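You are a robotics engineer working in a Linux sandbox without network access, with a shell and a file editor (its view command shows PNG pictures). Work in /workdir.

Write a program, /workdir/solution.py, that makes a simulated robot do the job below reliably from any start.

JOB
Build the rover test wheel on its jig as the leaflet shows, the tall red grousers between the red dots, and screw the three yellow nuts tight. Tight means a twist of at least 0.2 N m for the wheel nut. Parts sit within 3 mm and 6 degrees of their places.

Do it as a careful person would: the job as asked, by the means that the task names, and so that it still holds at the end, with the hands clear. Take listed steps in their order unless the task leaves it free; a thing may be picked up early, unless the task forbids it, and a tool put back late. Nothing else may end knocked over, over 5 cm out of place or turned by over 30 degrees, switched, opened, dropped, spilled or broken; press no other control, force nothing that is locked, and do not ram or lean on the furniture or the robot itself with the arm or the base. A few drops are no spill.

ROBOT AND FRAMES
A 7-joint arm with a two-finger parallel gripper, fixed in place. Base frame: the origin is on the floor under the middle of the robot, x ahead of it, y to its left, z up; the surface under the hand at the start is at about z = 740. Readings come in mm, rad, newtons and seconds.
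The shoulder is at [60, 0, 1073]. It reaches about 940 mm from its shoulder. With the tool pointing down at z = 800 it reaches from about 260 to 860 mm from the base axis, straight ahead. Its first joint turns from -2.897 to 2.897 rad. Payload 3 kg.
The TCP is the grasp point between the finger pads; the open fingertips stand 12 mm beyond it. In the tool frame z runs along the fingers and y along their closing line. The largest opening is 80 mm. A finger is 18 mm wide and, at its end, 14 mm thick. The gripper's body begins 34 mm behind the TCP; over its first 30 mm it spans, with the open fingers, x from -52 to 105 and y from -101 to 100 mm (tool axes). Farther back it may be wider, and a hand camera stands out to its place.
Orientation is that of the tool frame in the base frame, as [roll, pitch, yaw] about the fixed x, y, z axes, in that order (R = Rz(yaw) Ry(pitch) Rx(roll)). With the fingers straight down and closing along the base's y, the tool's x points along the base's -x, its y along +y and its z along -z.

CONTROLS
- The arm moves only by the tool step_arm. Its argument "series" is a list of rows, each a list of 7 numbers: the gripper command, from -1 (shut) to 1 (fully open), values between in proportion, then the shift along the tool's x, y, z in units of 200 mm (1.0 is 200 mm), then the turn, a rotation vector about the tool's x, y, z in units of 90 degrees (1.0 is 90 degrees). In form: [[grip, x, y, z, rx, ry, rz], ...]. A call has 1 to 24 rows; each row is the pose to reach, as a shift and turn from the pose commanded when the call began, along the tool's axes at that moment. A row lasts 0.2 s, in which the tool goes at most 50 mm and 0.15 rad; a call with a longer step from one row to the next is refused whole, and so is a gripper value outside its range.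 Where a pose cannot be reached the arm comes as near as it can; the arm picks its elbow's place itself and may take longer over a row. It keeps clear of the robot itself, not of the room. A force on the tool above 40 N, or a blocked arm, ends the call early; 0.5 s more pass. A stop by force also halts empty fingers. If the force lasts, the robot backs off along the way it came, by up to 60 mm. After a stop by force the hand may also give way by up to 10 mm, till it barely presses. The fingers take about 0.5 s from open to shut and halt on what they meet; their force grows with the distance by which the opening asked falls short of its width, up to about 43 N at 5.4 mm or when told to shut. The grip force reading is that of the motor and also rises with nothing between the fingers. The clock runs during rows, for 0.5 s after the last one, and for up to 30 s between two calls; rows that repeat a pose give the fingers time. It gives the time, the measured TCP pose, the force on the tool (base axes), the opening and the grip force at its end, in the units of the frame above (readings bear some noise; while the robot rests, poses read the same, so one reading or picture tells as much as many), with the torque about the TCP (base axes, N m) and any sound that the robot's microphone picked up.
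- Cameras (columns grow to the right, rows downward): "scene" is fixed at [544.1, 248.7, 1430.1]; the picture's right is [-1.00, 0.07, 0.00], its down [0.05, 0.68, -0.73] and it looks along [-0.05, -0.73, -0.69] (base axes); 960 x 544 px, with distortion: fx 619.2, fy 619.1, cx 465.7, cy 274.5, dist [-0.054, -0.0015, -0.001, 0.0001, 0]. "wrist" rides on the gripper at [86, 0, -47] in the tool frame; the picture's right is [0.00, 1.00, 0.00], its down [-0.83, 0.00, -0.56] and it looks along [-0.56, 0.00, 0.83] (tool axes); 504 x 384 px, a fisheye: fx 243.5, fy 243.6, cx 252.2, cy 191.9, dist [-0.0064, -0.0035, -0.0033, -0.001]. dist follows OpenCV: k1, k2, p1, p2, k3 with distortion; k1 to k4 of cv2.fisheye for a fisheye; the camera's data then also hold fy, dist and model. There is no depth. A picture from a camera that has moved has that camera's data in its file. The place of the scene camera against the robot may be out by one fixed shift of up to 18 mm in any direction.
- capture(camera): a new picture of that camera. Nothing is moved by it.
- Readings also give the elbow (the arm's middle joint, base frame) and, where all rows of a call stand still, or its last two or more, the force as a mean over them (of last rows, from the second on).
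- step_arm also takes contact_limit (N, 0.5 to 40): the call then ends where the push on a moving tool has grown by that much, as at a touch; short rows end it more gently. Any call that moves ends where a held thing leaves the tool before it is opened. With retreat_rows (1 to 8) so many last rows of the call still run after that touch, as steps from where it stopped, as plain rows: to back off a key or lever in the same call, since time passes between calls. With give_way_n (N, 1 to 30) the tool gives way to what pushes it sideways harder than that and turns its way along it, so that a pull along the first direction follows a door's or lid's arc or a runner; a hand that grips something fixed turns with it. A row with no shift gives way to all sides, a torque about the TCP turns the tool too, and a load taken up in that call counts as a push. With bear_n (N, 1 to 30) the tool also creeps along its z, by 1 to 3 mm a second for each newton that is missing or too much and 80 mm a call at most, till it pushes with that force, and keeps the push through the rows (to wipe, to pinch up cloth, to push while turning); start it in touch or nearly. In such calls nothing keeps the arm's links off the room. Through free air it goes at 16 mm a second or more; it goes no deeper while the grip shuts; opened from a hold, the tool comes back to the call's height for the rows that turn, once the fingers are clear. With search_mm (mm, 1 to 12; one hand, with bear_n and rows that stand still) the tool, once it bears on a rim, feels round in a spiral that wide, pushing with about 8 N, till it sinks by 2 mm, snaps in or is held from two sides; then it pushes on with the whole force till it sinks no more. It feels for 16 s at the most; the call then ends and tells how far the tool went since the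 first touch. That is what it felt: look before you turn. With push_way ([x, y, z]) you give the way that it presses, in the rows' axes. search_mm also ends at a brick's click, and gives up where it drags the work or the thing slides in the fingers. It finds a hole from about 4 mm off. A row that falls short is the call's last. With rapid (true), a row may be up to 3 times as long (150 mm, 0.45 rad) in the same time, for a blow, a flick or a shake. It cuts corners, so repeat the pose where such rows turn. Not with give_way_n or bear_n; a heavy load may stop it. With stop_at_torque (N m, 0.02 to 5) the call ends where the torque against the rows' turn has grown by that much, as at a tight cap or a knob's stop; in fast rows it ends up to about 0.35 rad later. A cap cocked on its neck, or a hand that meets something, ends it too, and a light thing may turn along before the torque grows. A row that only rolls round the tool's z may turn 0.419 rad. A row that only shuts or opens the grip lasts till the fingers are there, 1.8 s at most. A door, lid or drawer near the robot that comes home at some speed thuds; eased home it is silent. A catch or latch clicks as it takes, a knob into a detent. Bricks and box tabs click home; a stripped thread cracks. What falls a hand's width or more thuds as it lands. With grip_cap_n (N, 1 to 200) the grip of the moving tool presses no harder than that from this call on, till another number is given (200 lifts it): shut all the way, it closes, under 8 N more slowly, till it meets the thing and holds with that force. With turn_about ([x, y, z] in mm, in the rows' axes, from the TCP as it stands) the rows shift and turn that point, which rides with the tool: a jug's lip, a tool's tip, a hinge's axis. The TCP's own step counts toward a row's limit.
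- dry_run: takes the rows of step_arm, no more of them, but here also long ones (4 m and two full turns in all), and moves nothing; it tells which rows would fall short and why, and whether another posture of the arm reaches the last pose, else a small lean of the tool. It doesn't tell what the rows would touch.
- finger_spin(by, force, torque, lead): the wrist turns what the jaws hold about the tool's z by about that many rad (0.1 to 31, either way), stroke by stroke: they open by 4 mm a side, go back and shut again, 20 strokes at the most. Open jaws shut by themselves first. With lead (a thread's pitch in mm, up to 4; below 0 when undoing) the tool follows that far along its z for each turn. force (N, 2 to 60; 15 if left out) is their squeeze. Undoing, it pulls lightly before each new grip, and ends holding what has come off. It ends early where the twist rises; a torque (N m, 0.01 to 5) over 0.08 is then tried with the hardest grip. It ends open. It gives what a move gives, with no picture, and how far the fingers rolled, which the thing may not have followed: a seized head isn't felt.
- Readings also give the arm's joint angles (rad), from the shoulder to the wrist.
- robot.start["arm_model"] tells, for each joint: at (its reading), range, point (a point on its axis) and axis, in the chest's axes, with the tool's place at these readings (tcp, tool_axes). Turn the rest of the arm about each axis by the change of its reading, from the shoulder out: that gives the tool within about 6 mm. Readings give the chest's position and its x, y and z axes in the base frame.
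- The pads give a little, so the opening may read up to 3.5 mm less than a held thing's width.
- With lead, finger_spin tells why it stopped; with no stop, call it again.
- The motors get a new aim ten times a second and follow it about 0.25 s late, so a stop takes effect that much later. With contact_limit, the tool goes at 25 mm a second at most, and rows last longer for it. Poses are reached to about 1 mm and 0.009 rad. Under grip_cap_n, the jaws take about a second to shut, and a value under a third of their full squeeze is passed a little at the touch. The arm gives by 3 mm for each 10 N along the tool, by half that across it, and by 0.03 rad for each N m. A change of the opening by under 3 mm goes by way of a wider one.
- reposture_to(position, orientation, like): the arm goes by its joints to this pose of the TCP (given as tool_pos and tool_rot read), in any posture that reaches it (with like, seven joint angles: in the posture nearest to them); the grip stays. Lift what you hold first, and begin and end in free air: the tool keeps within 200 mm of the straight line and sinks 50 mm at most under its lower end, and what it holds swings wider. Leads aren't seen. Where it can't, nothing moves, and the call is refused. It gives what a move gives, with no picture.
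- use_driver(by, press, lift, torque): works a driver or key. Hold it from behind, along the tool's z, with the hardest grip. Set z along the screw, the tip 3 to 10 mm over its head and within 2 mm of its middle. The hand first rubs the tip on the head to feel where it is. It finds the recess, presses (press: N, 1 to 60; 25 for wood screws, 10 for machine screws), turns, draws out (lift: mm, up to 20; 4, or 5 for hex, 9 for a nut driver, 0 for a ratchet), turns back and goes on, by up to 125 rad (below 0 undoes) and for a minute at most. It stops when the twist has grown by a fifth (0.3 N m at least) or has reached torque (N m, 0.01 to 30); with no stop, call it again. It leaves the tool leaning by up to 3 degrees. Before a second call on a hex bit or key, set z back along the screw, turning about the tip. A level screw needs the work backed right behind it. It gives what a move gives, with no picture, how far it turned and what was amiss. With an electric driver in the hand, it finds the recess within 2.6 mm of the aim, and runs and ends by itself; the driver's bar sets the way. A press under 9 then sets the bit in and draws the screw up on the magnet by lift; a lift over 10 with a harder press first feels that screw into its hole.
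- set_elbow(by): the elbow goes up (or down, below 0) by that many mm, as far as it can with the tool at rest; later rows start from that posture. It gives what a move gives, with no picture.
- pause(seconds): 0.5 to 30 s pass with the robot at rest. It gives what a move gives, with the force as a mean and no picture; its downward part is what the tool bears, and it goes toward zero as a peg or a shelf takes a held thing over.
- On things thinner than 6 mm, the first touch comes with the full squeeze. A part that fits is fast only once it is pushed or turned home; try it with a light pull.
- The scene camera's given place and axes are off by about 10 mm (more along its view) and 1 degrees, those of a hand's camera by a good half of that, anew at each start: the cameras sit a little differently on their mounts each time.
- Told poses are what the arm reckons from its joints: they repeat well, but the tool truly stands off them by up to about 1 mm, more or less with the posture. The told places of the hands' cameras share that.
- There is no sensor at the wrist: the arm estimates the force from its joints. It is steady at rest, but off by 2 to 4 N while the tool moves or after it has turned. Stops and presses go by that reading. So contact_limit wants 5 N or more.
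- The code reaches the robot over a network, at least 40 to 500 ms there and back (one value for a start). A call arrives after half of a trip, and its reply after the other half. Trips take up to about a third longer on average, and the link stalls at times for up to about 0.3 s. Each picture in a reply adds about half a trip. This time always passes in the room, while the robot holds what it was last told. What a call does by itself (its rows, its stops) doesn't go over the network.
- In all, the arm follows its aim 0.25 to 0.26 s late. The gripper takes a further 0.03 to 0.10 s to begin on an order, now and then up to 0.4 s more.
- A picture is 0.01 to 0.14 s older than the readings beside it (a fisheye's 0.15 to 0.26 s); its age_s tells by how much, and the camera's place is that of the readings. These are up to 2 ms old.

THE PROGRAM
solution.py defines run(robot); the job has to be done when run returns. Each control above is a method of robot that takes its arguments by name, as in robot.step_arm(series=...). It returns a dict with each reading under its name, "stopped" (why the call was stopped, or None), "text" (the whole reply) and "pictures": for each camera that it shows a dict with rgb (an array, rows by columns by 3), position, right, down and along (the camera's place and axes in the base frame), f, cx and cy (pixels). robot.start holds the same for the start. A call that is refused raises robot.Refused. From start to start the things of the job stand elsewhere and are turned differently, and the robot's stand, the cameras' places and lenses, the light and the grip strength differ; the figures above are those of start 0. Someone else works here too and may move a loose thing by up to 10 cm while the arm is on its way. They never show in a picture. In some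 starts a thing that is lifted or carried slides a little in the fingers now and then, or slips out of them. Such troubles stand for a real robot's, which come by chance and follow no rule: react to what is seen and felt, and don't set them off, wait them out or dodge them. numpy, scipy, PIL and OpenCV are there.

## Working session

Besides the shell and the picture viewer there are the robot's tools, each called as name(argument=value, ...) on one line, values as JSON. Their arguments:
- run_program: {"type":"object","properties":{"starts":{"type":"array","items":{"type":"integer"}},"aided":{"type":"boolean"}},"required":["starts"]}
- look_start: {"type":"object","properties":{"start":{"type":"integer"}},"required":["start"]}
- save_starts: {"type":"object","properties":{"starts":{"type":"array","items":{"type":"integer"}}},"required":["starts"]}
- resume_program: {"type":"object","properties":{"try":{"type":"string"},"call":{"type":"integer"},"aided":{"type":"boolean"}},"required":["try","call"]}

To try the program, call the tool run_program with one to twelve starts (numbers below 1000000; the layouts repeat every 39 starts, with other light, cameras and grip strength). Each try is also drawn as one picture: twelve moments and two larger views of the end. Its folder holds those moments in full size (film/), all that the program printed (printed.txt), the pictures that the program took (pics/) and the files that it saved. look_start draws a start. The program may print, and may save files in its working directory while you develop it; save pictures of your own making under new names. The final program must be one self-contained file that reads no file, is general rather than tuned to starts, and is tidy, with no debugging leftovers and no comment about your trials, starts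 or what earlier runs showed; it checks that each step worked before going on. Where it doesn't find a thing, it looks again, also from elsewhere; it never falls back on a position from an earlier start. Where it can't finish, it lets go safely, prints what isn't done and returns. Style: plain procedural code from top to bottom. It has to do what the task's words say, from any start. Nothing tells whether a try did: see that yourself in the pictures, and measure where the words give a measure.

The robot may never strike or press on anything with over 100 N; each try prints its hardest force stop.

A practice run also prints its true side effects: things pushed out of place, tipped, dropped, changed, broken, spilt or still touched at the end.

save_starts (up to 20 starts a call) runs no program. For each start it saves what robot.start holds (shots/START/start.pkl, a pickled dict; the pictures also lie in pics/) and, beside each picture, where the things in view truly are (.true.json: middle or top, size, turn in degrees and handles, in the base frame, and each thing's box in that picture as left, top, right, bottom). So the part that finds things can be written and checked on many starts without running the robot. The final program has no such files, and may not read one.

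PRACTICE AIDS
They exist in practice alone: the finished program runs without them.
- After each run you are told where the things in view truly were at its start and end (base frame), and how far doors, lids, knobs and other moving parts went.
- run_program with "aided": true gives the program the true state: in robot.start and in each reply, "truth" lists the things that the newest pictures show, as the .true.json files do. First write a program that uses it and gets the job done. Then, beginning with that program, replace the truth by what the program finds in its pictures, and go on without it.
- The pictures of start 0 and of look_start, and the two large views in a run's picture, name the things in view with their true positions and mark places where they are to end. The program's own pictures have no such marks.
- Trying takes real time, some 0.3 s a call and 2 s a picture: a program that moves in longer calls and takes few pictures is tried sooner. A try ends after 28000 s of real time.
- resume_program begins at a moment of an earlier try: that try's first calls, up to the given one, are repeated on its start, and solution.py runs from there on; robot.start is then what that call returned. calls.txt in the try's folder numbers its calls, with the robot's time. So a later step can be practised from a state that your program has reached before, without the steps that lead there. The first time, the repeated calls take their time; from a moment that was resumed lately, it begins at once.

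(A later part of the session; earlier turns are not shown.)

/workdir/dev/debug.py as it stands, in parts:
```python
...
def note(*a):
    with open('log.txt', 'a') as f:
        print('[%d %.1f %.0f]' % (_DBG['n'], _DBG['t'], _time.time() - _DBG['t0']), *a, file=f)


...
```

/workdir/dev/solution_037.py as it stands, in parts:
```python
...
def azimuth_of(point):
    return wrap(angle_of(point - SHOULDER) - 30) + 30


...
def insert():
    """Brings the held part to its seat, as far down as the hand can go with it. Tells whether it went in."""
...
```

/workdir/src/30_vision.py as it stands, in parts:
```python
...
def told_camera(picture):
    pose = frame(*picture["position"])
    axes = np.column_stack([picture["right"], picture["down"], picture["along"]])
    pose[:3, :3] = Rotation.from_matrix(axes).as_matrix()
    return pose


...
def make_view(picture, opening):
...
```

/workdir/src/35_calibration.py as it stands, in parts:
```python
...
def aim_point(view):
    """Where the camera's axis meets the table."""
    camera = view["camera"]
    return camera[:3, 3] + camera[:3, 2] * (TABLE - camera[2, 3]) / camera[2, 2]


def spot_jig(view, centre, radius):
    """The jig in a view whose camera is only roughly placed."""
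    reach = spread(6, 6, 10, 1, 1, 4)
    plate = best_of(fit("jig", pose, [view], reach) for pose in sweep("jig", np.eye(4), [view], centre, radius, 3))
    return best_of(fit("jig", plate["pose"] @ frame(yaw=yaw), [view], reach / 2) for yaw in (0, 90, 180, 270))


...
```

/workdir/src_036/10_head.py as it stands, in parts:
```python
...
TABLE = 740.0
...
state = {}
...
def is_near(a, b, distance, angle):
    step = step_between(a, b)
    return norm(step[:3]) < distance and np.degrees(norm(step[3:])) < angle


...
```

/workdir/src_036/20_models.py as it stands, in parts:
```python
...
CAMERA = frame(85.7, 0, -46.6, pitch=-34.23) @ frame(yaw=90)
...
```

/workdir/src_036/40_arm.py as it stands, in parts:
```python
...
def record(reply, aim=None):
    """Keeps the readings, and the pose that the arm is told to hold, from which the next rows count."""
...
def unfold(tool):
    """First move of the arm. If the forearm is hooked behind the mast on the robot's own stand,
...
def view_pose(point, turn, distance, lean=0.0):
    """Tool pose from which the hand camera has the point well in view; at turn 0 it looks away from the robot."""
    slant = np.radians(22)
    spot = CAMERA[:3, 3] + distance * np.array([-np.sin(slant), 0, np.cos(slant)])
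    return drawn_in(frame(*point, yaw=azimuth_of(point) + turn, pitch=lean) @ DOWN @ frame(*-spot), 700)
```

```bash
cd /workdir && cat dev/x_pole.py dev/x_quick.py; python3 - <<'E'
import glob,numpy as np,pickle
for s in sorted(int(d.split('/')[1]) for d in glob.glob('shots/*')):
    st=pickle.load(open(f'shots/{s}/start.pkl','rb'))
    p=np.array(st['tool_pos'])-[60,0,0]
    print(s,round(np.degrees(np.arctan2(p[1],p[0]))),st['tool_pos'],st['tool_rot'],st['joint angles'],st['elbow'])
E
grep -rl "itself" runs/*/log.txt runs/*/printed.txt 2>/dev/null | head
```

```text
def run(robot):
    state.update(robot=robot,grip=80.0,mount=np.zeros(6),camera_shift=np.zeros(3))
    record(robot.start)
    T=view_pose(np.array([50,660,740.]),0,340)
    def dry(tag,P):
        rows=[[1.0,*(s[:3]/200).tolist(),*(s[3:]/(np.pi/2)).tolist()] for s in [step_between(state['tool'],p) for p in P]]
        t=robot.dry_run(series=rows)['text'][:200].replace('\n',' '); note(tag,t); return 'short' not in t
    def at(az,r,z,yaw): return frame(*(SHOULDER+r*heading(az))[:2],z,yaw)@DOWN
    a0=azimuth_of(state['tool'][:3,3])
    for way in ([(140,540,1100,20),(185,500,1150,90),(185,130,1330,90),(60,130,1330,60)],
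                [(140,540,1100,20),(185,500,1150,90),(200,200,1300,90),(185,100,1350,90),(120,100,1350,90),(60,100,1350,60)],
                [(140,540,1100,20),(185,500,1150,90),(200,200,1300,140),(185,130,1330,140),(140,130,1330,140),(100,130,1330,100),(60,160,1300,60)]):
        P=[at(*w) for w in way]
        ok=dry(str(way),P)
        if ok: break
    for p in P:
        move(p)
        if reposture(T): break
    look('scene')
_is_seated = is_seated
def screw_on(nut):
    return True
def is_seated(thing, views):
    return thing['kind'] == 'nut' or _is_seated(thing, views)
0 -34 [417.2, -240.3, 1105.1] [3.14, -0.002, 3.141] [-0.14, -0.415, -0.408, 2.377, -0.176, 1.157, -0.445] [-2.0, -23.9, 1392.9]
1 61 [310.5, 447.9, 1088.6] [-3.141, 0.0, -3.141] [1.061, -0.115, 0.0, 2.157, 0.0, 1.1, 1.061] [81.8, 40.0, 1396.0]
2 14 [474.0, 103.9, 1032.4] [-3.142, 0.0, -3.141] [0.229, -0.316, 0.017, 2.517, 0.007, 0.941, 0.241] [39.9, -2.9, 1399.1]
3 86 [99.5, 514.5, 1030.0] [3.138, -0.002, -3.141] [1.459, -0.049, 0.035, 2.239, 0.003, 0.948, 1.492] [64.8, 66.8, 1393.1]
4 28 [440.3, 203.7, 1060.7] [-3.141, 0.0, -3.142] [0.463, -0.339, 0.028, 2.459, 0.01, 1.021, 0.482] [35.0, -10.0, 1398.1]
5 82 [120.3, 451.9, 1118.6] [3.141, 0.0, -3.14] [1.307, -0.312, 0.119, 2.281, 0.038, 1.171, 1.403] [45.9, -15.9, 1399.0]
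6 -31 [392.1, -200.7, 1068.9] [3.141, 0.0, -3.14] [-0.33, -0.499, -0.199, 2.567, -0.108, 1.066, -0.454] [-21.0, 11.2, 1388.9]
7 46 [397.9, 348.3, 1130.2] [-3.14, -0.002, -3.141] [0.766, -0.225, 0.031, 2.166, 0.007, 1.203, 0.796] [65.1, 8.8, 1399.0]
8 58 [298.6, 382.3, 1107.5] [-3.142, 0.0, 3.141] [1.299, -0.332, -0.262, 2.318, -0.093, 1.147, 1.089] [73.0, -32.0, 1398.0]
9 35 [400.4, 238.1, 1078.5] [-3.141, 0.0, 3.142] [0.602, -0.408, 0.007, 2.477, 0.003, 1.073, 0.607] [18.9, -27.9, 1395.9]
10 108 [-114.3, 537.1, 1029.4] [3.14, -0.003, -3.14] [2.079, 0.093, -0.199, 2.066, 0.024, 0.983, 1.866] [20.9, 104.1, 1379.9]
11 -23 [505.3, -186.0, 1119.6] [3.141, 0.0, 3.141] [0.133, -0.262, -0.487, 2.196, -0.131, 1.18, -0.291] [53.9, -40.1, 1397.0]
12 5 [544.0, 41.8, 1074.3] [3.141, 0.0, -3.14] [0.07, -0.185, 0.016, 2.271, 0.003, 1.056, 0.082] [83.0, 3.0, 1399.0]
13 -6 [539.0, -47.7, 1047.1] [-3.141, 0.0, -3.141] [0.005, -0.169, -0.101, 2.328, -0.021, 0.984, -0.082] [87.0, -7.9, 1398.0]
14 123 [-161.6, 339.6, 1093.0] [-3.141, 0.0, -3.141] [1.091, -0.77, 0.894, 2.436, 0.597, 1.302, 1.642] [-80.9, -132.1, 1335.9]
15 16 [408.0, 101.3, 1118.4] [-3.142, 0.0, -3.142] [0.257, -0.614, 0.023, 2.532, 0.014, 1.222, 0.271] [-51.0, -26.9, 1378.9]
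16 48 [403.8, 387.7, 1026.7] [-3.141, 0.0, -3.141] [0.834, -0.037, 0.012, 2.234, 0.0, 0.944, 0.845] [107.0, 52.8, 1392.0]
17 42 [368.1, 274.7, 1066.8] [-3.142, -0.002, -3.14] [0.719, -0.403, 0.009, 2.503, 0.005, 1.044, 0.723] [22.9, -31.2, 1395.9]
18 74 [205.1, 520.2, 1027.0] [-3.141, 0.0, 3.14] [1.285, 0.024, 0.014, 2.157, 0.0, 0.96, 1.3] [84.0, 87.1, 1386.9]
19 -11 [495.7, -88.0, 1101.7] [-3.14, 0.002, -3.14] [-0.159, -0.337, -0.037, 2.351, -0.016, 1.124, -0.188] [32.9, 0.9, 1398.1]
20 -31 [463.6, -246.2, 1049.9] [3.14, 0.0, 3.141] [0.358, -0.309, -0.864, 2.342, -0.274, 1.021, -0.337] [40.0, -75.1, 1390.1]
21 -67 [206.1, -346.6, 1120.1] [3.142, 0.0, 3.142] [-1.152, -0.569, -0.017, 2.496, -0.01, 1.213, -1.162] [18.0, 91.0, 1384.0]
22 38 [402.3, 270.4, 1068.4] [-3.14, -0.002, 3.142] [0.634, -0.33, 0.033, 2.431, 0.012, 1.042, 0.66] [39.0, -12.0, 1399.1]
23 62 [252.9, 364.0, 1029.0] [3.142, 0.0, 3.142] [1.065, -0.36, 0.019, 2.567, 0.009, 0.934, 1.077] [42.1, -28.8, 1397.9]
24 -49 [317.6, -301.0, 1084.5] [3.14, -0.002, 3.14] [-0.307, -0.545, -0.503, 2.506, -0.278, 1.14, -0.627] [-49.0, -7.2, 1380.9]
25 87 [83.7, 525.8, 1131.7] [-3.14, 0.0, 3.14] [1.25, -0.106, 0.265, 2.03, 0.03, 1.215, 1.504] [54.1, 50.0, 1396.1]
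26 45 [418.3, 361.9, 1038.8] [3.141, 0.0, -3.142] [0.784, -0.077, 0.007, 2.248, 0.0, 0.97, 0.791] [101.0, 41.1, 1394.0]
27 52 [334.6, 351.3, 1114.6] [-3.142, 0.0, -3.141] [0.894, -0.339, 0.012, 2.318, 0.003, 1.162, 0.904] [42.0, -20.9, 1397.9]
28 41 [393.5, 285.1, 1042.5] [3.137, 0.0, 3.136] [0.707, -0.295, 0.0, 2.47, 0.005, 0.963, 0.709] [49.9, -8.0, 1399.1]
29 21 [391.2, 126.9, 1070.6] [-3.141, 0.0, -3.141] [0.394, -0.607, -0.028, 2.653, -0.017, 1.096, 0.38] [-42.7, -46.0, 1379.0]
30 -7 [460.5, -51.4, 1041.1] [-3.142, 0.0, 3.141] [-0.11, -0.403, -0.017, 2.571, -0.009, 0.974, -0.12] [12.0, 3.9, 1395.9]
31 72 [201.5, 444.3, 1078.1] [-3.14, 0.0, 3.14] [1.251, -0.246, 0.01, 2.325, 0.003, 1.065, 1.262] [59.9, 2.9, 1400.0]
32 129 [-223.8, 344.4, 1072.3] [3.142, 0.0, 3.14] [1.058, -0.675, 1.056, 2.358, 0.616, 1.229, 1.77] [-84.0, -108.9, 1345.0]
33 101 [-23.1, 443.3, 1045.7] [-3.14, -0.002, 3.14] [0.904, -0.377, 0.812, 2.414, 0.321, 1.019, 1.508] [-26.2, -13.1, 1388.1]
34 79 [133.0, 385.6, 1061.8] [-3.141, 0.0, -3.142] [1.384, -0.466, 0.0, 2.569, 0.0, 1.038, 1.384] [46.9, -66.9, 1392.0]
35 12 [477.2, 86.2, 1049.2] [3.141, 0.001, 3.141] [0.197, -0.342, 0.005, 2.494, 0.002, 0.988, 0.201] [31.9, -5.3, 1398.1]
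36 -74 [177.1, -402.1, 1111.9] [3.142, 0.0, -3.14] [-1.264, -0.422, -0.023, 2.4, -0.01, 1.164, -1.281] [41.9, 51.1, 1394.8]
37 54 [370.5, 419.8, 1071.9] [3.14, 0.0, 3.14] [0.927, -0.075, 0.007, 2.155, 0.002, 1.059, 0.934] [95.2, 47.0, 1394.0]
38 54 [354.4, 412.4, 1126.4] [3.141, 0.0, 3.141] [0.942, -0.159, 0.007, 2.108, 0.002, 1.194, 0.949] [78.1, 26.0, 1398.0]
39 -18 [466.7, -131.6, 1024.6] [-3.142, 0.0, 3.14] [0.0, -0.318, -0.307, 2.527, -0.119, 0.922, -0.218] [35.9, -25.0, 1397.9]
67 133 [-243.5, 330.7, 1062.5] [-3.141, -0.002, 3.141] [1.021, -0.759, 1.127, 2.356, 0.712, 1.26, 1.756] [-104.1, -124.1, 1327.0]
```

```bash
cd /workdir && cat > dev/x_unf.py <<'E'
def run(robot):
    mounted = told_camera(robot.start["pictures"]["wrist"]) @ inv(CAMERA)
    state.update(robot=robot, grip=80.0, mount=np.zeros(6), camera_shift=mounted[:3, 3] - robot.start["tool_pos"],
                 things=[], held=None, lost=None, cramped=[], misses=0)
    record(robot.start)
    scene = make_view(state["robot"].start["pictures"]["scene"], 80)
    guess = spot_jig(scene, aim_point(scene), 500)["pose"][:3, 3]
    T = view_pose(np.r_[guess[:2], TABLE], 0, 340)
    _step = robot.step_arm
    def step(**k):
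        r = _step(**k); note('TEXT', len(k['series']), r['text'][:500].replace('\n', ' | ')); return r
    robot.step_arm = step
    unfold(T)
    print('there' if is_near(state['tool'], T, 5, 2) else 'NOT THERE', np.round(state['joints'], 2))
E
python3 dev/build.py dev/x_unf.py; grep -n "#D" src/40_arm.py
```

```text
1759 lines
63:    note_reply(reply)  #D
122:        note("reposture refused")  #D
146:    note_view(reply)  #D
```

run_program(starts=[67,32], aided=true)

```text
start 67: the program ran to its end; ended at 4 s after 4 calls; force stops 0; side effects: none; picture: runs/039_start67/film.png
truly, at the start (base frame, mm): hub flange middle [25.0, 757.0, 752.0], turned 26.0 degrees; slotted rim middle [-28.0, 465.0, 765.0], turned -15.0 degrees; tall grouser middle [201.0, 622.0, 768.0], turned 89.0 degrees; low grouser middle [148.0, 617.0, 768.0], turned 89.0 degrees; low grouser middle [252.0, 616.0, 768.0], turned 89.0 degrees; tall grouser middle [253.0, 688.0, 768.0], turned 89.0 degrees; low grouser middle [149.0, 684.0, 768.0], turned 89.0 degrees; low grouser middle [201.0, 683.0, 768.0], turned 89.0 degrees; tall grouser middle [150.0, 756.0, 768.0], turned 89.0 degrees; low grouser middle [202.0, 750.0, 768.0], turned 89.0 degrees; low grouser middle [254.0, 750.0, 768.0], turned 89.0 degrees; keeper disc middle [-210.0, 596.0, 748.0], turned -11.0 degrees; wheel nut middle [145.0, 546.0, 759.0], turned 179.0 degrees; wheel nut middle [200.0, 532.0, 759.0], turned 21.0 degrees; wheel nut middle [255.0, 545.0, 759.0], turned 179.0 degrees
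truly, at the end (base frame, mm): hub flange middle [25.0, 757.0, 752.0], turned 26.0 degrees; slotted rim middle [-28.0, 465.0, 765.0], turned -15.0 degrees; tall grouser middle [201.0, 622.0, 768.0], turned 89.0 degrees; low grouser middle [148.0, 617.0, 768.0], turned 89.0 degrees; low grouser middle [252.0, 616.0, 768.0], turned 89.0 degrees; tall grouser middle [253.0, 688.0, 768.0], turned 89.0 degrees; low grouser middle [149.0, 684.0, 768.0], turned 89.0 degrees; low grouser middle [201.0, 683.0, 768.0], turned 89.0 degrees; tall grouser middle [150.0, 756.0, 768.0], turned 89.0 degrees; low grouser middle [202.0, 750.0, 768.0], turned 89.0 degrees; low grouser middle [254.0, 750.0, 768.0], turned 89.0 degrees; keeper disc middle [-210.0, 596.0, 748.0], turned -11.0 degrees; wheel nut middle [145.0, 546.0, 759.0], turned 179.0 degrees; wheel nut middle [200.0, 532.0, 759.0], turned 21.0 degrees; wheel nut middle [255.0, 545.0, 759.0], turned 179.0 degrees
NOT THERE [ 0.49 -1.72  1.03  2.23  1.35  2.09  2.07]

start 32: the program ran to its end; ended at 13 s after 5 calls; force stops 0; side effects: none; picture: runs/039_start32/film.png
truly, at the start (base frame, mm): hub flange middle [55.0, 774.0, 752.0], turned 90.0 degrees; slotted rim middle [-119.0, 455.0, 765.0], turned -13.0 degrees; tall grouser middle [217.0, 574.0, 768.0], turned 87.0 degrees; low grouser middle [164.0, 571.0, 768.0], turned 87.0 degrees; low grouser middle [268.0, 566.0, 768.0], turned 87.0 degrees; tall grouser middle [272.0, 638.0, 768.0], turned 87.0 degrees; low grouser middle [167.0, 638.0, 768.0], turned 87.0 degrees; low grouser middle [219.0, 635.0, 768.0], turned 87.0 degrees; tall grouser middle [171.0, 710.0, 768.0], turned 87.0 degrees; low grouser middle [222.0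, 702.0, 768.0], turned 87.0 degrees; low grouser middle [274.0, 700.0, 768.0], turned 87.0 degrees; keeper disc middle [-235.0, 712.0, 748.0], turned 134.0 degrees; wheel nut middle [158.0, 500.0, 759.0], turned 177.0 degrees; wheel nut middle [215.0, 509.0, 759.0], turned 111.0 degrees; wheel nut middle [268.0, 495.0, 759.0], turned 177.0 degrees
truly, at the end (base frame, mm): hub flange middle [55.0, 774.0, 752.0], turned 90.0 degrees; slotted rim middle [-119.0, 455.0, 765.0], turned -13.0 degrees; tall grouser middle [217.0, 574.0, 768.0], turned 87.0 degrees; low grouser middle [164.0, 571.0, 768.0], turned 87.0 degrees; low grouser middle [268.0, 566.0, 768.0], turned 87.0 degrees; tall grouser middle [272.0, 638.0, 768.0], turned 87.0 degrees; low grouser middle [167.0, 638.0, 768.0], turned 87.0 degrees; low grouser middle [219.0, 635.0, 768.0], turned 87.0 degrees; tall grouser middle [171.0, 710.0, 768.0], turned 87.0 degrees; low grouser middle [222.0, 702.0, 768.0], turned 87.0 degrees; low grouser middle [274.0, 700.0, 768.0], turned 87.0 degrees; keeper disc middle [-235.0, 712.0, 748.0], turned 134.0 degrees; wheel nut middle [158.0, 500.0, 759.0], turned 177.0 degrees; wheel nut middle [215.0, 509.0, 759.0], turned 111.0 degrees; wheel nut middle [268.0, 495.0, 759.0], turned 177.0 degrees; parts board middle [218.0, 602.0, 748.0], turned -3.0 degrees
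there [ 1.81  0.27 -0.13  1.87  0.04  1.   -0.02]
```

```bash
cd /workdir && cut -c1-700 runs/038_start67/log.txt; cut -c1-400 runs/038_start32/log.txt
```

```text
cut: runs/038_start67/log.txt: No such file or directory
cut: runs/038_start32/log.txt: No such file or directory
```

```bash
cd /workdir && cut -c1-900 runs/039_start67/log.txt; cut -c1-400 runs/039_start32/log.txt; cat runs/039_start67/calls.txt; ls runs/039_start32/film
```

```text
[0 0.0 0]     . [-243.5, 330.7, 1062.5] F [0.0, 0.0, 0.0] op 80.0 0.1 q [ 1.  -0.8  1.1  2.4  0.7  1.3  1.8]  
[0 0.0 4] reposture refused
[0 0.0 5] TEXT 22 t: 3.2 | tool_pos: [-256.2, 332.6, 1067.0] | tool_rot: [-3.14, -0.002, 2.454] | contact_force: [-3.4, 1.7, 1.4] | torque: [-0.23, -0.27, -0.2] | opening: 80.0 | grasp_force: 0.1 | joint angles: [0.49, -1.721, 1.028, 2.232, 1.347, 2.089, 2.068] | elbow: [-254.9, -87.9, 1068.1] | out of reach, approached as far as the arm can: row 6 (row 6: joint 2, 7 at its end (1 is at the shoulder); short by 3.0 mm and 0.14 rad) | joints allow a turn about the tool's z of: [0.0, -6.283] | chest position: [0.1, -0.0, 1072.9] | chest ax
[1 3.2 5]     . [-256.2, 332.6, 1067.0] F [-3.4, 1.7, 1.4] op 80.0 0.1 q [ 0.5 -1.7  1.   2.2  1.3  2.1  2.1]  {'out of reach, approached as far as the arm can': 'row 6 (row 6: joint 2, 7 at its end (1 is at the shoulder); short by 3.0 mm and 0.14 rad)'}
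[1 3.2 7] reposture refused
[1 3.2 8] TEXT 22 t: 4.3 | tool_pos: [-254.8, 333.1, 1066.9] | tool_rot: [-3.138, -0.002, 2.447] | contact_force: [-4.0, 1.7, 0.9] | torque: [-0.2, -0.28, -0.17] | opening: 80.0 | grasp_force: 0.0 | joint angles: [0.489, -1.719, 1.028, 2.234, 1.346, 2.089, 2.073] | elbow: [-255.0, -87.1, 1067.9] | out of reach, approached as far as the arm can: row 1 (row 1: joint 2, 7 at its end (1 is at the shoulder); short by 11.0 mm and 0.122 rad) | joints allow a turn about the tool's z of: [0.0, -6.283] | chest position: [0.1, -0.0, 1072.9] | ches
[2 4.3 8]     . [-254.8, 333.1, 1066.9] F [-4.0, 1.7, 0.9] op 80.0 0.0 q [ 0.5 -1.7  1.   2.2  1.3  2.1  2.1]  {'out of reach, approached as far as the arm can': 'row 1 (row 1: joint 2, 7 at its end (1 is at the shoulder); short by 11.0 mm and 0.122 rad)'}
[0 0.0 0]     . [-223.8, 344.4, 1072.3] F [0.0, 0.0, 0.0] op 80.0 0.1 q [ 1.1 -0.7  1.1  2.4  0.6  1.2  1.8]  
[0 0.0 3] reposture refused
[0 0.0 6] TEXT 22 t: 6.2 | tool_pos: [-106.0, -14.9, 1311.9] | tool_rot: [3.138, 0.002, -1.566] | contact_force: [2.1, -3.1, 1.1] | torque: [0.21, 0.3, 0.39] | opening: 80.0 | grasp_force: 0.1 | joint angles: [2.251, -1.222, 0.271, 2.229, 0.297, 2.098, 0.923] | elbow: [212.0, -224.2, 1256.0] | joints allow a turn about the tool's z of: [4.014, -4.887] | chest position: [0.0, 0.1, 1072.9] | chest a
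[1 6.2 6]     . [-106.0, -14.9, 1311.9] F [2.1, -3.1, 1.1] op 80.0 0.1 q [ 2.3 -1.2  0.3  2.2  0.3  2.1  0.9]  
[1 6.2 8] TEXT 7 t: 8.2 | tool_pos: [125.2, 111.7, 1329.6] | tool_rot: [3.14, -0.002, -2.091] | contact_force: [-0.9, -2.1, 0.0] | torque: [0.1, 0.05, 0.16] | opening: 80.0 | grasp_force: 0.1 | joint angles: [2.168, -1.272, -0.222, 2.176, -0.262, 2.213, 0.894] | elbow: [232.1, -219.9, 1243.0] | joints allow a turn about the tool's z of: [2.618, -5.061] | chest position: [-0.1, 0.0, 1072.9] | chest
[2 8.2 8]     . [125.2, 111.7, 1329.6] F [-0.9, -2.1, 0.0] op 80.0 0.1 q [ 2.2 -1.3 -0.2  2.2 -0.3  2.2  0.9]  
[3 11.5 11]     . [-9.8, 615.2, 1008.7] F [1.3, -2.6, 1.9] op 80.0 0.1 q [ 1.8  0.3 -0.1  1.9  0.   1.  -0. ]  
[3 11.5 12] TEXT 2 t: 12.5 | tool_pos: [-9.9, 615.1, 1008.8] | tool_rot: [-3.137, 0.0, -1.457] | contact_force: [1.8, -1.7, 1.2] | torque: [-0.01, 0.31, 0.5] | opening: 80.0 | grasp_force: 0.1 | joint angles: [1.808, 0.272, -0.133, 1.874, 0.035, 0.995, -0.024] | elbow: [32.3, 161.9, 1354.9] | joints allow a turn about the tool's z of: [2.094, -3.665] | chest position: [-0.1, 0.0, 1072.9] | chest a
[4 12.5 12]     . [-9.9, 615.1, 1008.8] F [1.8, -1.7, 1.2] op 80.0 0.1 q [ 1.8  0.3 -0.1  1.9  0.   1.  -0. ]  
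1 3.2 s step_arm
2 4.3 s step_arm
00_0s.png
01_0s.png
02_6s.png
03_6s.png
04_6s.png
05_6s.png
06_12s.png
07_12s.png
08_12s.png
09_12s.png
10_13s.png
11_13s.png
```

View /workdir/runs/039_start32/film.png

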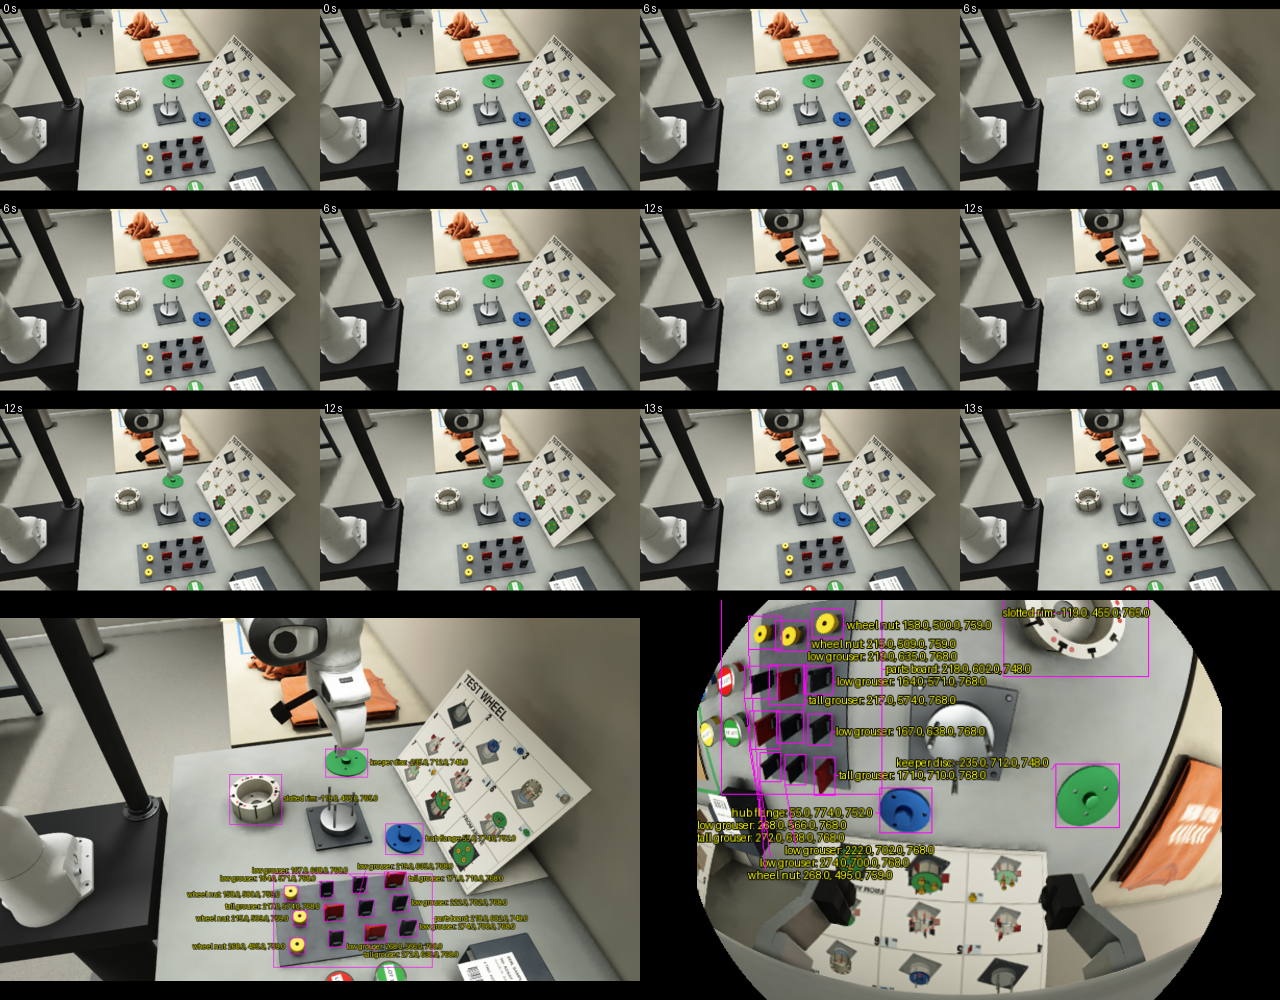

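save_starts(starts=[1000,1001,1002,1003,1004,1005,1006,1007,1008,1009,1010,1011,1012,1013,1014,1015,1016,1017,1018,1019])

```text
shots/1000: start.pkl, pics/000_scene.true.json, pics/000_wrist.true.json
shots/1001: start.pkl, pics/000_scene.true.json, pics/000_wrist.true.json
shots/1002: start.pkl, pics/000_scene.true.json, pics/000_wrist.true.json
shots/1003: start.pkl, pics/000_scene.true.json, pics/000_wrist.true.json
shots/1004: start.pkl, pics/000_scene.true.json, pics/000_wrist.true.json
shots/1005: start.pkl, pics/000_scene.true.json, pics/000_wrist.true.json
shots/1006: start.pkl, pics/000_scene.true.json, pics/000_wrist.true.json
shots/1007: start.pkl, pics/000_scene.true.json, pics/000_wrist.true.json
shots/1008: start.pkl, pics/000_scene.true.json, pics/000_wrist.true.json
shots/1009: start.pkl, pics/000_scene.true.json, pics/000_wrist.true.json
shots/1010: start.pkl, pics/000_scene.true.json, pics/000_wrist.true.json
shots/1011: start.pkl, pics/000_scene.true.json, pics/000_wrist.true.json
shots/1012: start.pkl, pics/000_scene.true.json, pics/000_wrist.true.json
shots/1013: start.pkl, pics/000_scene.true.json, pics/000_wrist.true.json
shots/1014: start.pkl, pics/000_scene.true.json, pics/000_wrist.true.json
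shots/1015: start.pkl, pics/000_scene.true.json, pics/000_wrist.true.json
shots/1016: start.pkl, pics/000_scene.true.json, pics/000_wrist.true.json
shots/1017: start.pkl, pics/000_scene.true.json, pics/000_wrist.true.json
shots/1018: start.pkl, pics/000_scene.true.json, pics/000_wrist.true.json
shots/1019: start.pkl, pics/000_scene.true.json, pics/000_wrist.true.json
```

save_starts(starts=[1020,1021,1022,1023,1024,1025,1026,1027,1028,1029,1030,1031,1032,1033,1034,1035,1036,1037,1038,1039])

```text
shots/1020: start.pkl, pics/000_scene.true.json, pics/000_wrist.true.json
shots/1021: start.pkl, pics/000_scene.true.json, pics/000_wrist.true.json
shots/1022: start.pkl, pics/000_scene.true.json, pics/000_wrist.true.json
shots/1023: start.pkl, pics/000_scene.true.json, pics/000_wrist.true.json
shots/1024: start.pkl, pics/000_scene.true.json, pics/000_wrist.true.json
shots/1025: start.pkl, pics/000_scene.true.json, pics/000_wrist.true.json
shots/1026: start.pkl, pics/000_scene.true.json, pics/000_wrist.true.json
shots/1027: start.pkl, pics/000_scene.true.json, pics/000_wrist.true.json
shots/1028: start.pkl, pics/000_scene.true.json, pics/000_wrist.true.json
shots/1029: start.pkl, pics/000_scene.true.json, pics/000_wrist.true.json
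shots/1030: start.pkl, pics/000_scene.true.json, pics/000_wrist.true.json
shots/1031: start.pkl, pics/000_scene.true.json, pics/000_wrist.true.json
shots/1032: start.pkl, pics/000_scene.true.json, pics/000_wrist.true.json
shots/1033: start.pkl, pics/000_scene.true.json, pics/000_wrist.true.json
shots/1034: start.pkl, pics/000_scene.true.json, pics/000_wrist.true.json
shots/1035: start.pkl, pics/000_scene.true.json, pics/000_wrist.true.json
shots/1036: start.pkl, pics/000_scene.true.json, pics/000_wrist.true.json
shots/1037: start.pkl, pics/000_scene.true.json, pics/000_wrist.true.json
shots/1038: start.pkl, pics/000_scene.true.json, pics/000_wrist.true.json
shots/1039: start.pkl, pics/000_scene.true.json, pics/000_wrist.true.json
```

save_starts(starts=[1040,1041,1042,1043,1044,1045,1046,1047,1048,1049,1050,1051,1052,1053,1054,1055,1056,1057,1058,1059])

```text
shots/1040: start.pkl, pics/000_scene.true.json, pics/000_wrist.true.json
shots/1041: start.pkl, pics/000_scene.true.json, pics/000_wrist.true.json
shots/1042: start.pkl, pics/000_scene.true.json, pics/000_wrist.true.json
shots/1043: start.pkl, pics/000_scene.true.json, pics/000_wrist.true.json
shots/1044: start.pkl, pics/000_scene.true.json, pics/000_wrist.true.json
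shots/1045: start.pkl, pics/000_scene.true.json, pics/000_wrist.true.json
shots/1046: start.pkl, pics/000_scene.true.json, pics/000_wrist.true.json
shots/1047: start.pkl, pics/000_scene.true.json, pics/000_wrist.true.json
shots/1048: start.pkl, pics/000_scene.true.json, pics/000_wrist.true.json
shots/1049: start.pkl, pics/000_scene.true.json, pics/000_wrist.true.json
shots/1050: start.pkl, pics/000_scene.true.json, pics/000_wrist.true.json
shots/1051: start.pkl, pics/000_scene.true.json, pics/000_wrist.true.json
shots/1052: start.pkl, pics/000_scene.true.json, pics/000_wrist.true.json
shots/1053: start.pkl, pics/000_scene.true.json, pics/000_wrist.true.json
shots/1054: start.pkl, pics/000_scene.true.json, pics/000_wrist.true.json
shots/1055: start.pkl, pics/000_scene.true.json, pics/000_wrist.true.json
shots/1056: start.pkl, pics/000_scene.true.json, pics/000_wrist.true.json
shots/1057: start.pkl, pics/000_scene.true.json, pics/000_wrist.true.json
shots/1058: start.pkl, pics/000_scene.true.json, pics/000_wrist.true.json
shots/1059: start.pkl, pics/000_scene.true.json, pics/000_wrist.true.json
```

save_starts(starts=[1060,1061,1062,1063,1064,1065,1066,1067,1068,1069,1070,1071,1072,1073,1074,1075,1076,1077,1078,1079])

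```text
shots/1060: start.pkl, pics/000_scene.true.json, pics/000_wrist.true.json
shots/1061: start.pkl, pics/000_scene.true.json, pics/000_wrist.true.json
shots/1062: start.pkl, pics/000_scene.true.json, pics/000_wrist.true.json
shots/1063: start.pkl, pics/000_scene.true.json, pics/000_wrist.true.json
shots/1064: start.pkl, pics/000_scene.true.json, pics/000_wrist.true.json
shots/1065: start.pkl, pics/000_scene.true.json, pics/000_wrist.true.json
shots/1066: start.pkl, pics/000_scene.true.json, pics/000_wrist.true.json
shots/1067: start.pkl, pics/000_scene.true.json, pics/000_wrist.true.json
shots/1068: start.pkl, pics/000_scene.true.json, pics/000_wrist.true.json
shots/1069: start.pkl, pics/000_scene.true.json, pics/000_wrist.true.json
shots/1070: start.pkl, pics/000_scene.true.json, pics/000_wrist.true.json
shots/1071: start.pkl, pics/000_scene.true.json, pics/000_wrist.true.json
shots/1072: start.pkl, pics/000_scene.true.json, pics/000_wrist.true.json
shots/1073: start.pkl, pics/000_scene.true.json, pics/000_wrist.true.json
shots/1074: start.pkl, pics/000_scene.true.json, pics/000_wrist.true.json
shots/1075: start.pkl, pics/000_scene.true.json, pics/000_wrist.true.json
shots/1076: start.pkl, pics/000_scene.true.json, pics/000_wrist.true.json
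shots/1077: start.pkl, pics/000_scene.true.json, pics/000_wrist.true.json
shots/1078: start.pkl, pics/000_scene.true.json, pics/000_wrist.true.json
shots/1079: start.pkl, pics/000_scene.true.json, pics/000_wrist.true.json
```

save_starts(starts=[1080,1081,1082,1083,1084,1085,1086,1087,1088,1089,1090,1091,1092,1093,1094,1095,1096,1097,1098,1099])

```text
shots/1080: start.pkl, pics/000_scene.true.json, pics/000_wrist.true.json
shots/1081: start.pkl, pics/000_scene.true.json, pics/000_wrist.true.json
shots/1082: start.pkl, pics/000_scene.true.json, pics/000_wrist.true.json
shots/1083: start.pkl, pics/000_scene.true.json, pics/000_wrist.true.json
shots/1084: start.pkl, pics/000_scene.true.json, pics/000_wrist.true.json
shots/1085: start.pkl, pics/000_scene.true.json, pics/000_wrist.true.json
shots/1086: start.pkl, pics/000_scene.true.json, pics/000_wrist.true.json
shots/1087: start.pkl, pics/000_scene.true.json, pics/000_wrist.true.json
shots/1088: start.pkl, pics/000_scene.true.json, pics/000_wrist.true.json
shots/1089: start.pkl, pics/000_scene.true.json, pics/000_wrist.true.json
shots/1090: start.pkl, pics/000_scene.true.json, pics/000_wrist.true.json
shots/1091: start.pkl, pics/000_scene.true.json, pics/000_wrist.true.json
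shots/1092: start.pkl, pics/000_scene.true.json, pics/000_wrist.true.json
shots/1093: start.pkl, pics/000_scene.true.json, pics/000_wrist.true.json
shots/1094: start.pkl, pics/000_scene.true.json, pics/000_wrist.true.json
shots/1095: start.pkl, pics/000_scene.true.json, pics/000_wrist.true.json
shots/1096: start.pkl, pics/000_scene.true.json, pics/000_wrist.true.json
shots/1097: start.pkl, pics/000_scene.true.json, pics/000_wrist.true.json
shots/1098: start.pkl, pics/000_scene.true.json, pics/000_wrist.true.json
shots/1099: start.pkl, pics/000_scene.true.json, pics/000_wrist.true.json
```

save_starts(starts=[1100,1101,1102,1103,1104,1105,1106,1107,1108,1109,1110,1111,1112,1113,1114,1115,1116,1117,1118,1119])

```text
shots/1100: start.pkl, pics/000_scene.true.json, pics/000_wrist.true.json
shots/1101: start.pkl, pics/000_scene.true.json, pics/000_wrist.true.json
shots/1102: start.pkl, pics/000_scene.true.json, pics/000_wrist.true.json
shots/1103: start.pkl, pics/000_scene.true.json, pics/000_wrist.true.json
shots/1104: start.pkl, pics/000_scene.true.json, pics/000_wrist.true.json
shots/1105: start.pkl, pics/000_scene.true.json, pics/000_wrist.true.json
shots/1106: start.pkl, pics/000_scene.true.json, pics/000_wrist.true.json
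shots/1107: start.pkl, pics/000_scene.true.json, pics/000_wrist.true.json
shots/1108: start.pkl, pics/000_scene.true.json, pics/000_wrist.true.json
shots/1109: start.pkl, pics/000_scene.true.json, pics/000_wrist.true.json
shots/1110: start.pkl, pics/000_scene.true.json, pics/000_wrist.true.json
shots/1111: start.pkl, pics/000_scene.true.json, pics/000_wrist.true.json
shots/1112: start.pkl, pics/000_scene.true.json, pics/000_wrist.true.json
shots/1113: start.pkl, pics/000_scene.true.json, pics/000_wrist.true.json
shots/1114: start.pkl, pics/000_scene.true.json, pics/000_wrist.true.json
shots/1115: start.pkl, pics/000_scene.true.json, pics/000_wrist.true.json
shots/1116: start.pkl, pics/000_scene.true.json, pics/000_wrist.true.json
shots/1117: start.pkl, pics/000_scene.true.json, pics/000_wrist.true.json
shots/1118: start.pkl, pics/000_scene.true.json, pics/000_wrist.true.json
shots/1119: start.pkl, pics/000_scene.true.json, pics/000_wrist.true.json
```

save_starts(starts=[1120,1121,1122,1123,1124,1125,1126,1127,1128,1129,1130,1131,1132,1133,1134,1135,1136,1137,1138,1139])

```text
shots/1120: start.pkl, pics/000_scene.true.json, pics/000_wrist.true.json
shots/1121: start.pkl, pics/000_scene.true.json, pics/000_wrist.true.json
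shots/1122: start.pkl, pics/000_scene.true.json, pics/000_wrist.true.json
shots/1123: start.pkl, pics/000_scene.true.json, pics/000_wrist.true.json
shots/1124: start.pkl, pics/000_scene.true.json, pics/000_wrist.true.json
shots/1125: start.pkl, pics/000_scene.true.json, pics/000_wrist.true.json
shots/1126: start.pkl, pics/000_scene.true.json, pics/000_wrist.true.json
shots/1127: start.pkl, pics/000_scene.true.json, pics/000_wrist.true.json
shots/1128: start.pkl, pics/000_scene.true.json, pics/000_wrist.true.json
shots/1129: start.pkl, pics/000_scene.true.json, pics/000_wrist.true.json
shots/1130: start.pkl, pics/000_scene.true.json, pics/000_wrist.true.json
shots/1131: start.pkl, pics/000_scene.true.json, pics/000_wrist.true.json
shots/1132: start.pkl, pics/000_scene.true.json, pics/000_wrist.true.json
shots/1133: start.pkl, pics/000_scene.true.json, pics/000_wrist.true.json
shots/1134: start.pkl, pics/000_scene.true.json, pics/000_wrist.true.json
shots/1135: start.pkl, pics/000_scene.true.json, pics/000_wrist.true.json
shots/1136: start.pkl, pics/000_scene.true.json, pics/000_wrist.true.json
shots/1137: start.pkl, pics/000_scene.true.json, pics/000_wrist.true.json
shots/1138: start.pkl, pics/000_scene.true.json, pics/000_wrist.true.json
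shots/1139: start.pkl, pics/000_scene.true.json, pics/000_wrist.true.json
```

save_starts(starts=[1140,1141,1142,1143,1144,1145,1146,1147,1148,1149,1150,1151,1152,1153,1154,1155,1156,1157,1158,1159])

```text
shots/1140: start.pkl, pics/000_scene.true.json, pics/000_wrist.true.json
shots/1141: start.pkl, pics/000_scene.true.json, pics/000_wrist.true.json
shots/1142: start.pkl, pics/000_scene.true.json, pics/000_wrist.true.json
shots/1143: start.pkl, pics/000_scene.true.json, pics/000_wrist.true.json
shots/1144: start.pkl, pics/000_scene.true.json, pics/000_wrist.true.json
shots/1145: start.pkl, pics/000_scene.true.json, pics/000_wrist.true.json
shots/1146: start.pkl, pics/000_scene.true.json, pics/000_wrist.true.json
shots/1147: start.pkl, pics/000_scene.true.json, pics/000_wrist.true.json
shots/1148: start.pkl, pics/000_scene.true.json, pics/000_wrist.true.json
shots/1149: start.pkl, pics/000_scene.true.json, pics/000_wrist.true.json
shots/1150: start.pkl, pics/000_scene.true.json, pics/000_wrist.true.json
shots/1151: start.pkl, pics/000_scene.true.json, pics/000_wrist.true.json
shots/1152: start.pkl, pics/000_scene.true.json, pics/000_wrist.true.json
shots/1153: start.pkl, pics/000_scene.true.json, pics/000_wrist.true.json
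shots/1154: start.pkl, pics/000_scene.true.json, pics/000_wrist.true.json
shots/1155: start.pkl, pics/000_scene.true.json, pics/000_wrist.true.json
shots/1156: start.pkl, pics/000_scene.true.json, pics/000_wrist.true.json
shots/1157: start.pkl, pics/000_scene.true.json, pics/000_wrist.true.json
shots/1158: start.pkl, pics/000_scene.true.json, pics/000_wrist.true.json
shots/1159: start.pkl, pics/000_scene.true.json, pics/000_wrist.true.json
```

```bash
cd /workdir; cat > dev/t39.py <<'E'
import sys,glob,pickle,numpy as np
sys.path.insert(0,'/workdir/dev')
import solution_037 as S
from multiprocessing import Pool
def one(s):
    st=pickle.load(open(f'/workdir/shots/{s}/start.pkl','rb'))
    sc=S.make_view(st['pictures']['scene'],80)
    f=S.spot_jig(sc,S.aim_point(sc),500)
    import json
    T=json.load(open(f'/workdir/shots/{s}/pics/000_scene.true.json'))
    T=T if isinstance(T,list) else T.get('things',T)
    c=[t.get('centre',t.get('middle')) for t in T if t['name'] in('hub flange','slotted rim','keeper disc','parts board')]
    g=f['pose'][:3,3]
    return s,round(S.azimuth_of(np.array(st['tool_pos']))),round(S.azimuth_of(g)),round(np.hypot(*(g-S.SHOULDER)[:2])),round(f['quality'],2),round(np.linalg.norm((np.mean(c,0)-g)[:2])) if c else None,st['joint angles']
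if __name__=='__main__':
    R=Pool(2).map(one,range(1000,1160))
    pickle.dump(R,open('/workdir/dev/starts160.pkl','wb'))
    R.sort(key=lambda r:r[1])
    for r in R[:5]+R[-22:]: print(*r)
    print('poor'); 
    for r in R:
        if r[4]<0.3 or r[5] is None or r[5]>150: print(*r[:6])
    print('reach',sorted((r[3],r[0]) for r in R if r[4]>.3)[:4],sorted((r[3],r[0]) for r in R if r[4]>.3)[-6:])
    print('az',sorted((r[2],r[0]) for r in R if r[4]>.3)[:4],sorted((r[2],r[0]) for r in R if r[4]>.3)[-6:])
E
cd dev && OMP_NUM_THREADS=1 python3 t39.py
```

```text
1011 -109 -57 723 0.64 101 [-1.878, -0.047, -0.023, 2.161, -0.002, 1.028, -1.899]
1050 -108 -53 695 0.71 46 [-1.873, -0.435, -0.016, 2.4, -0.007, 1.178, -1.881]
1131 -80 -36 598 0.67 75 [-1.361, -0.354, -0.037, 2.438, -0.014, 1.058, -1.388]
1128 -73 -55 713 0.65 27 [-1.246, -0.286, -0.033, 2.513, -0.01, 0.913, -1.271]
1014 -60 -36 614 0.66 78 [-1.012, -0.55, -0.023, 2.454, -0.014, 1.236, -1.028]
1007 97 95 628 0.64 25 [0.904, -0.265, 0.761, 2.316, 0.213, 1.03, 1.536]
1159 97 97 645 0.75 27 [1.031, -0.497, 0.628, 2.524, 0.328, 1.052, 1.435]
1063 98 97 649 0.75 36 [0.864, -0.379, 0.77, 2.241, 0.281, 1.192, 1.492]
1056 99 97 608 0.49 144 [1.136, -0.586, 0.499, 2.423, 0.281, 1.258, 1.473]
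1069 99 63 667 0.71 66 [1.189, -0.574, 0.515, 2.611, 0.311, 1.063, 1.478]
1125 100 81 655 0.78 104 [1.012, -0.433, 0.691, 2.431, 0.309, 1.073, 1.506]
1085 101 98 624 0.74 22 [1.063, -0.545, 0.648, 2.527, 0.361, 1.091, 1.464]
1028 102 88 684 0.77 132 [1.079, -0.503, 0.649, 2.491, 0.335, 1.089, 1.506]
1058 102 79 656 0.76 132 [1.103, -0.445, 0.644, 2.517, 0.311, 1.012, 1.529]
1115 104 77 652 0.7 117 [0.747, -0.339, 0.976, 2.169, 0.304, 1.183, 1.578]
1013 106 97 643 0.79 12 [0.885, -0.22, 0.922, 2.257, 0.206, 1.026, 1.688]
1008 107 79 669 0.76 125 [1.33, -0.414, 0.499, 2.461, 0.223, 1.059, 1.682]
1141 109 97 625 0.65 40 [1.623, -0.387, 0.264, 2.51, 0.115, 1.009, 1.805]
1134 110 95 662 0.7 187 [1.386, -0.309, 0.485, 2.25, 0.155, 1.171, 1.791]
1136 111 78 650 0.74 144 [1.421, -0.147, 0.497, 2.222, 0.08, 1.051, 1.873]
1012 112 74 714 0.7 190 [1.375, -0.192, 0.538, 2.129, 0.106, 1.18, 1.866]
1017 114 97 646 0.74 161 [1.501, -0.18, 0.469, 2.37, 0.101, 0.934, 1.906]
1120 118 96 631 0.71 68 [1.881, -0.01, 0.178, 2.112, 0.002, 1.042, 2.058]
1079 122 92 644 0.75 129 [1.042, -0.639, 0.915, 2.313, 0.515, 1.292, 1.695]
1118 122 91 617 0.73 131 [1.045, -0.768, 0.932, 2.452, 0.623, 1.276, 1.609]
1001 124 93 646 0.75 117 [0.96, -0.724, 1.009, 2.321, 0.618, 1.316, 1.653]
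1157 126 91 658 0.73 135 [0.944, -0.773, 1.026, 2.295, 0.649, 1.361, 1.656]
poor
1142 -41 7 594 0.65 177
1025 -37 7 583 0.65 176
1104 -6 35 674 0.64 198
1036 -4 49 634 0.69 163
1119 -4 52 682 0.66 186
1026 -3 38 670 0.65 167
1000 1 56 644 0.63 152
1039 12 56 635 0.55 156
1107 20 46 679 0.7 160
1090 31 76 714 0.75 170
1143 44 36 654 0.71 178
1064 48 7 585 0.73 170
1065 67 38 662 0.76 159
1149 68 55 662 0.55 159
1075 71 48 624 0.73 168
1117 75 55 643 0.63 162
1097 82 77 660 0.72 152
1051 86 76 745 0.76 179
1071 86 55 680 0.75 163
1134 110 95 662 0.7 187
1012 112 74 714 0.7 190
1017 114 97 646 0.74 161
reach [(560, 1083), (563, 1049), (567, 1150), (569, 1121)] [(714, 1129), (716, 1139), (717, 1022), (723, 1011), (723, 1061), (745, 1051)]
az [(-60, 1074), (-57, 1011), (-57, 1152), (-56, 1035)] [(97, 1159), (98, 1085), (98, 1091), (99, 1095), (99, 1124), (100, 1081)]
```

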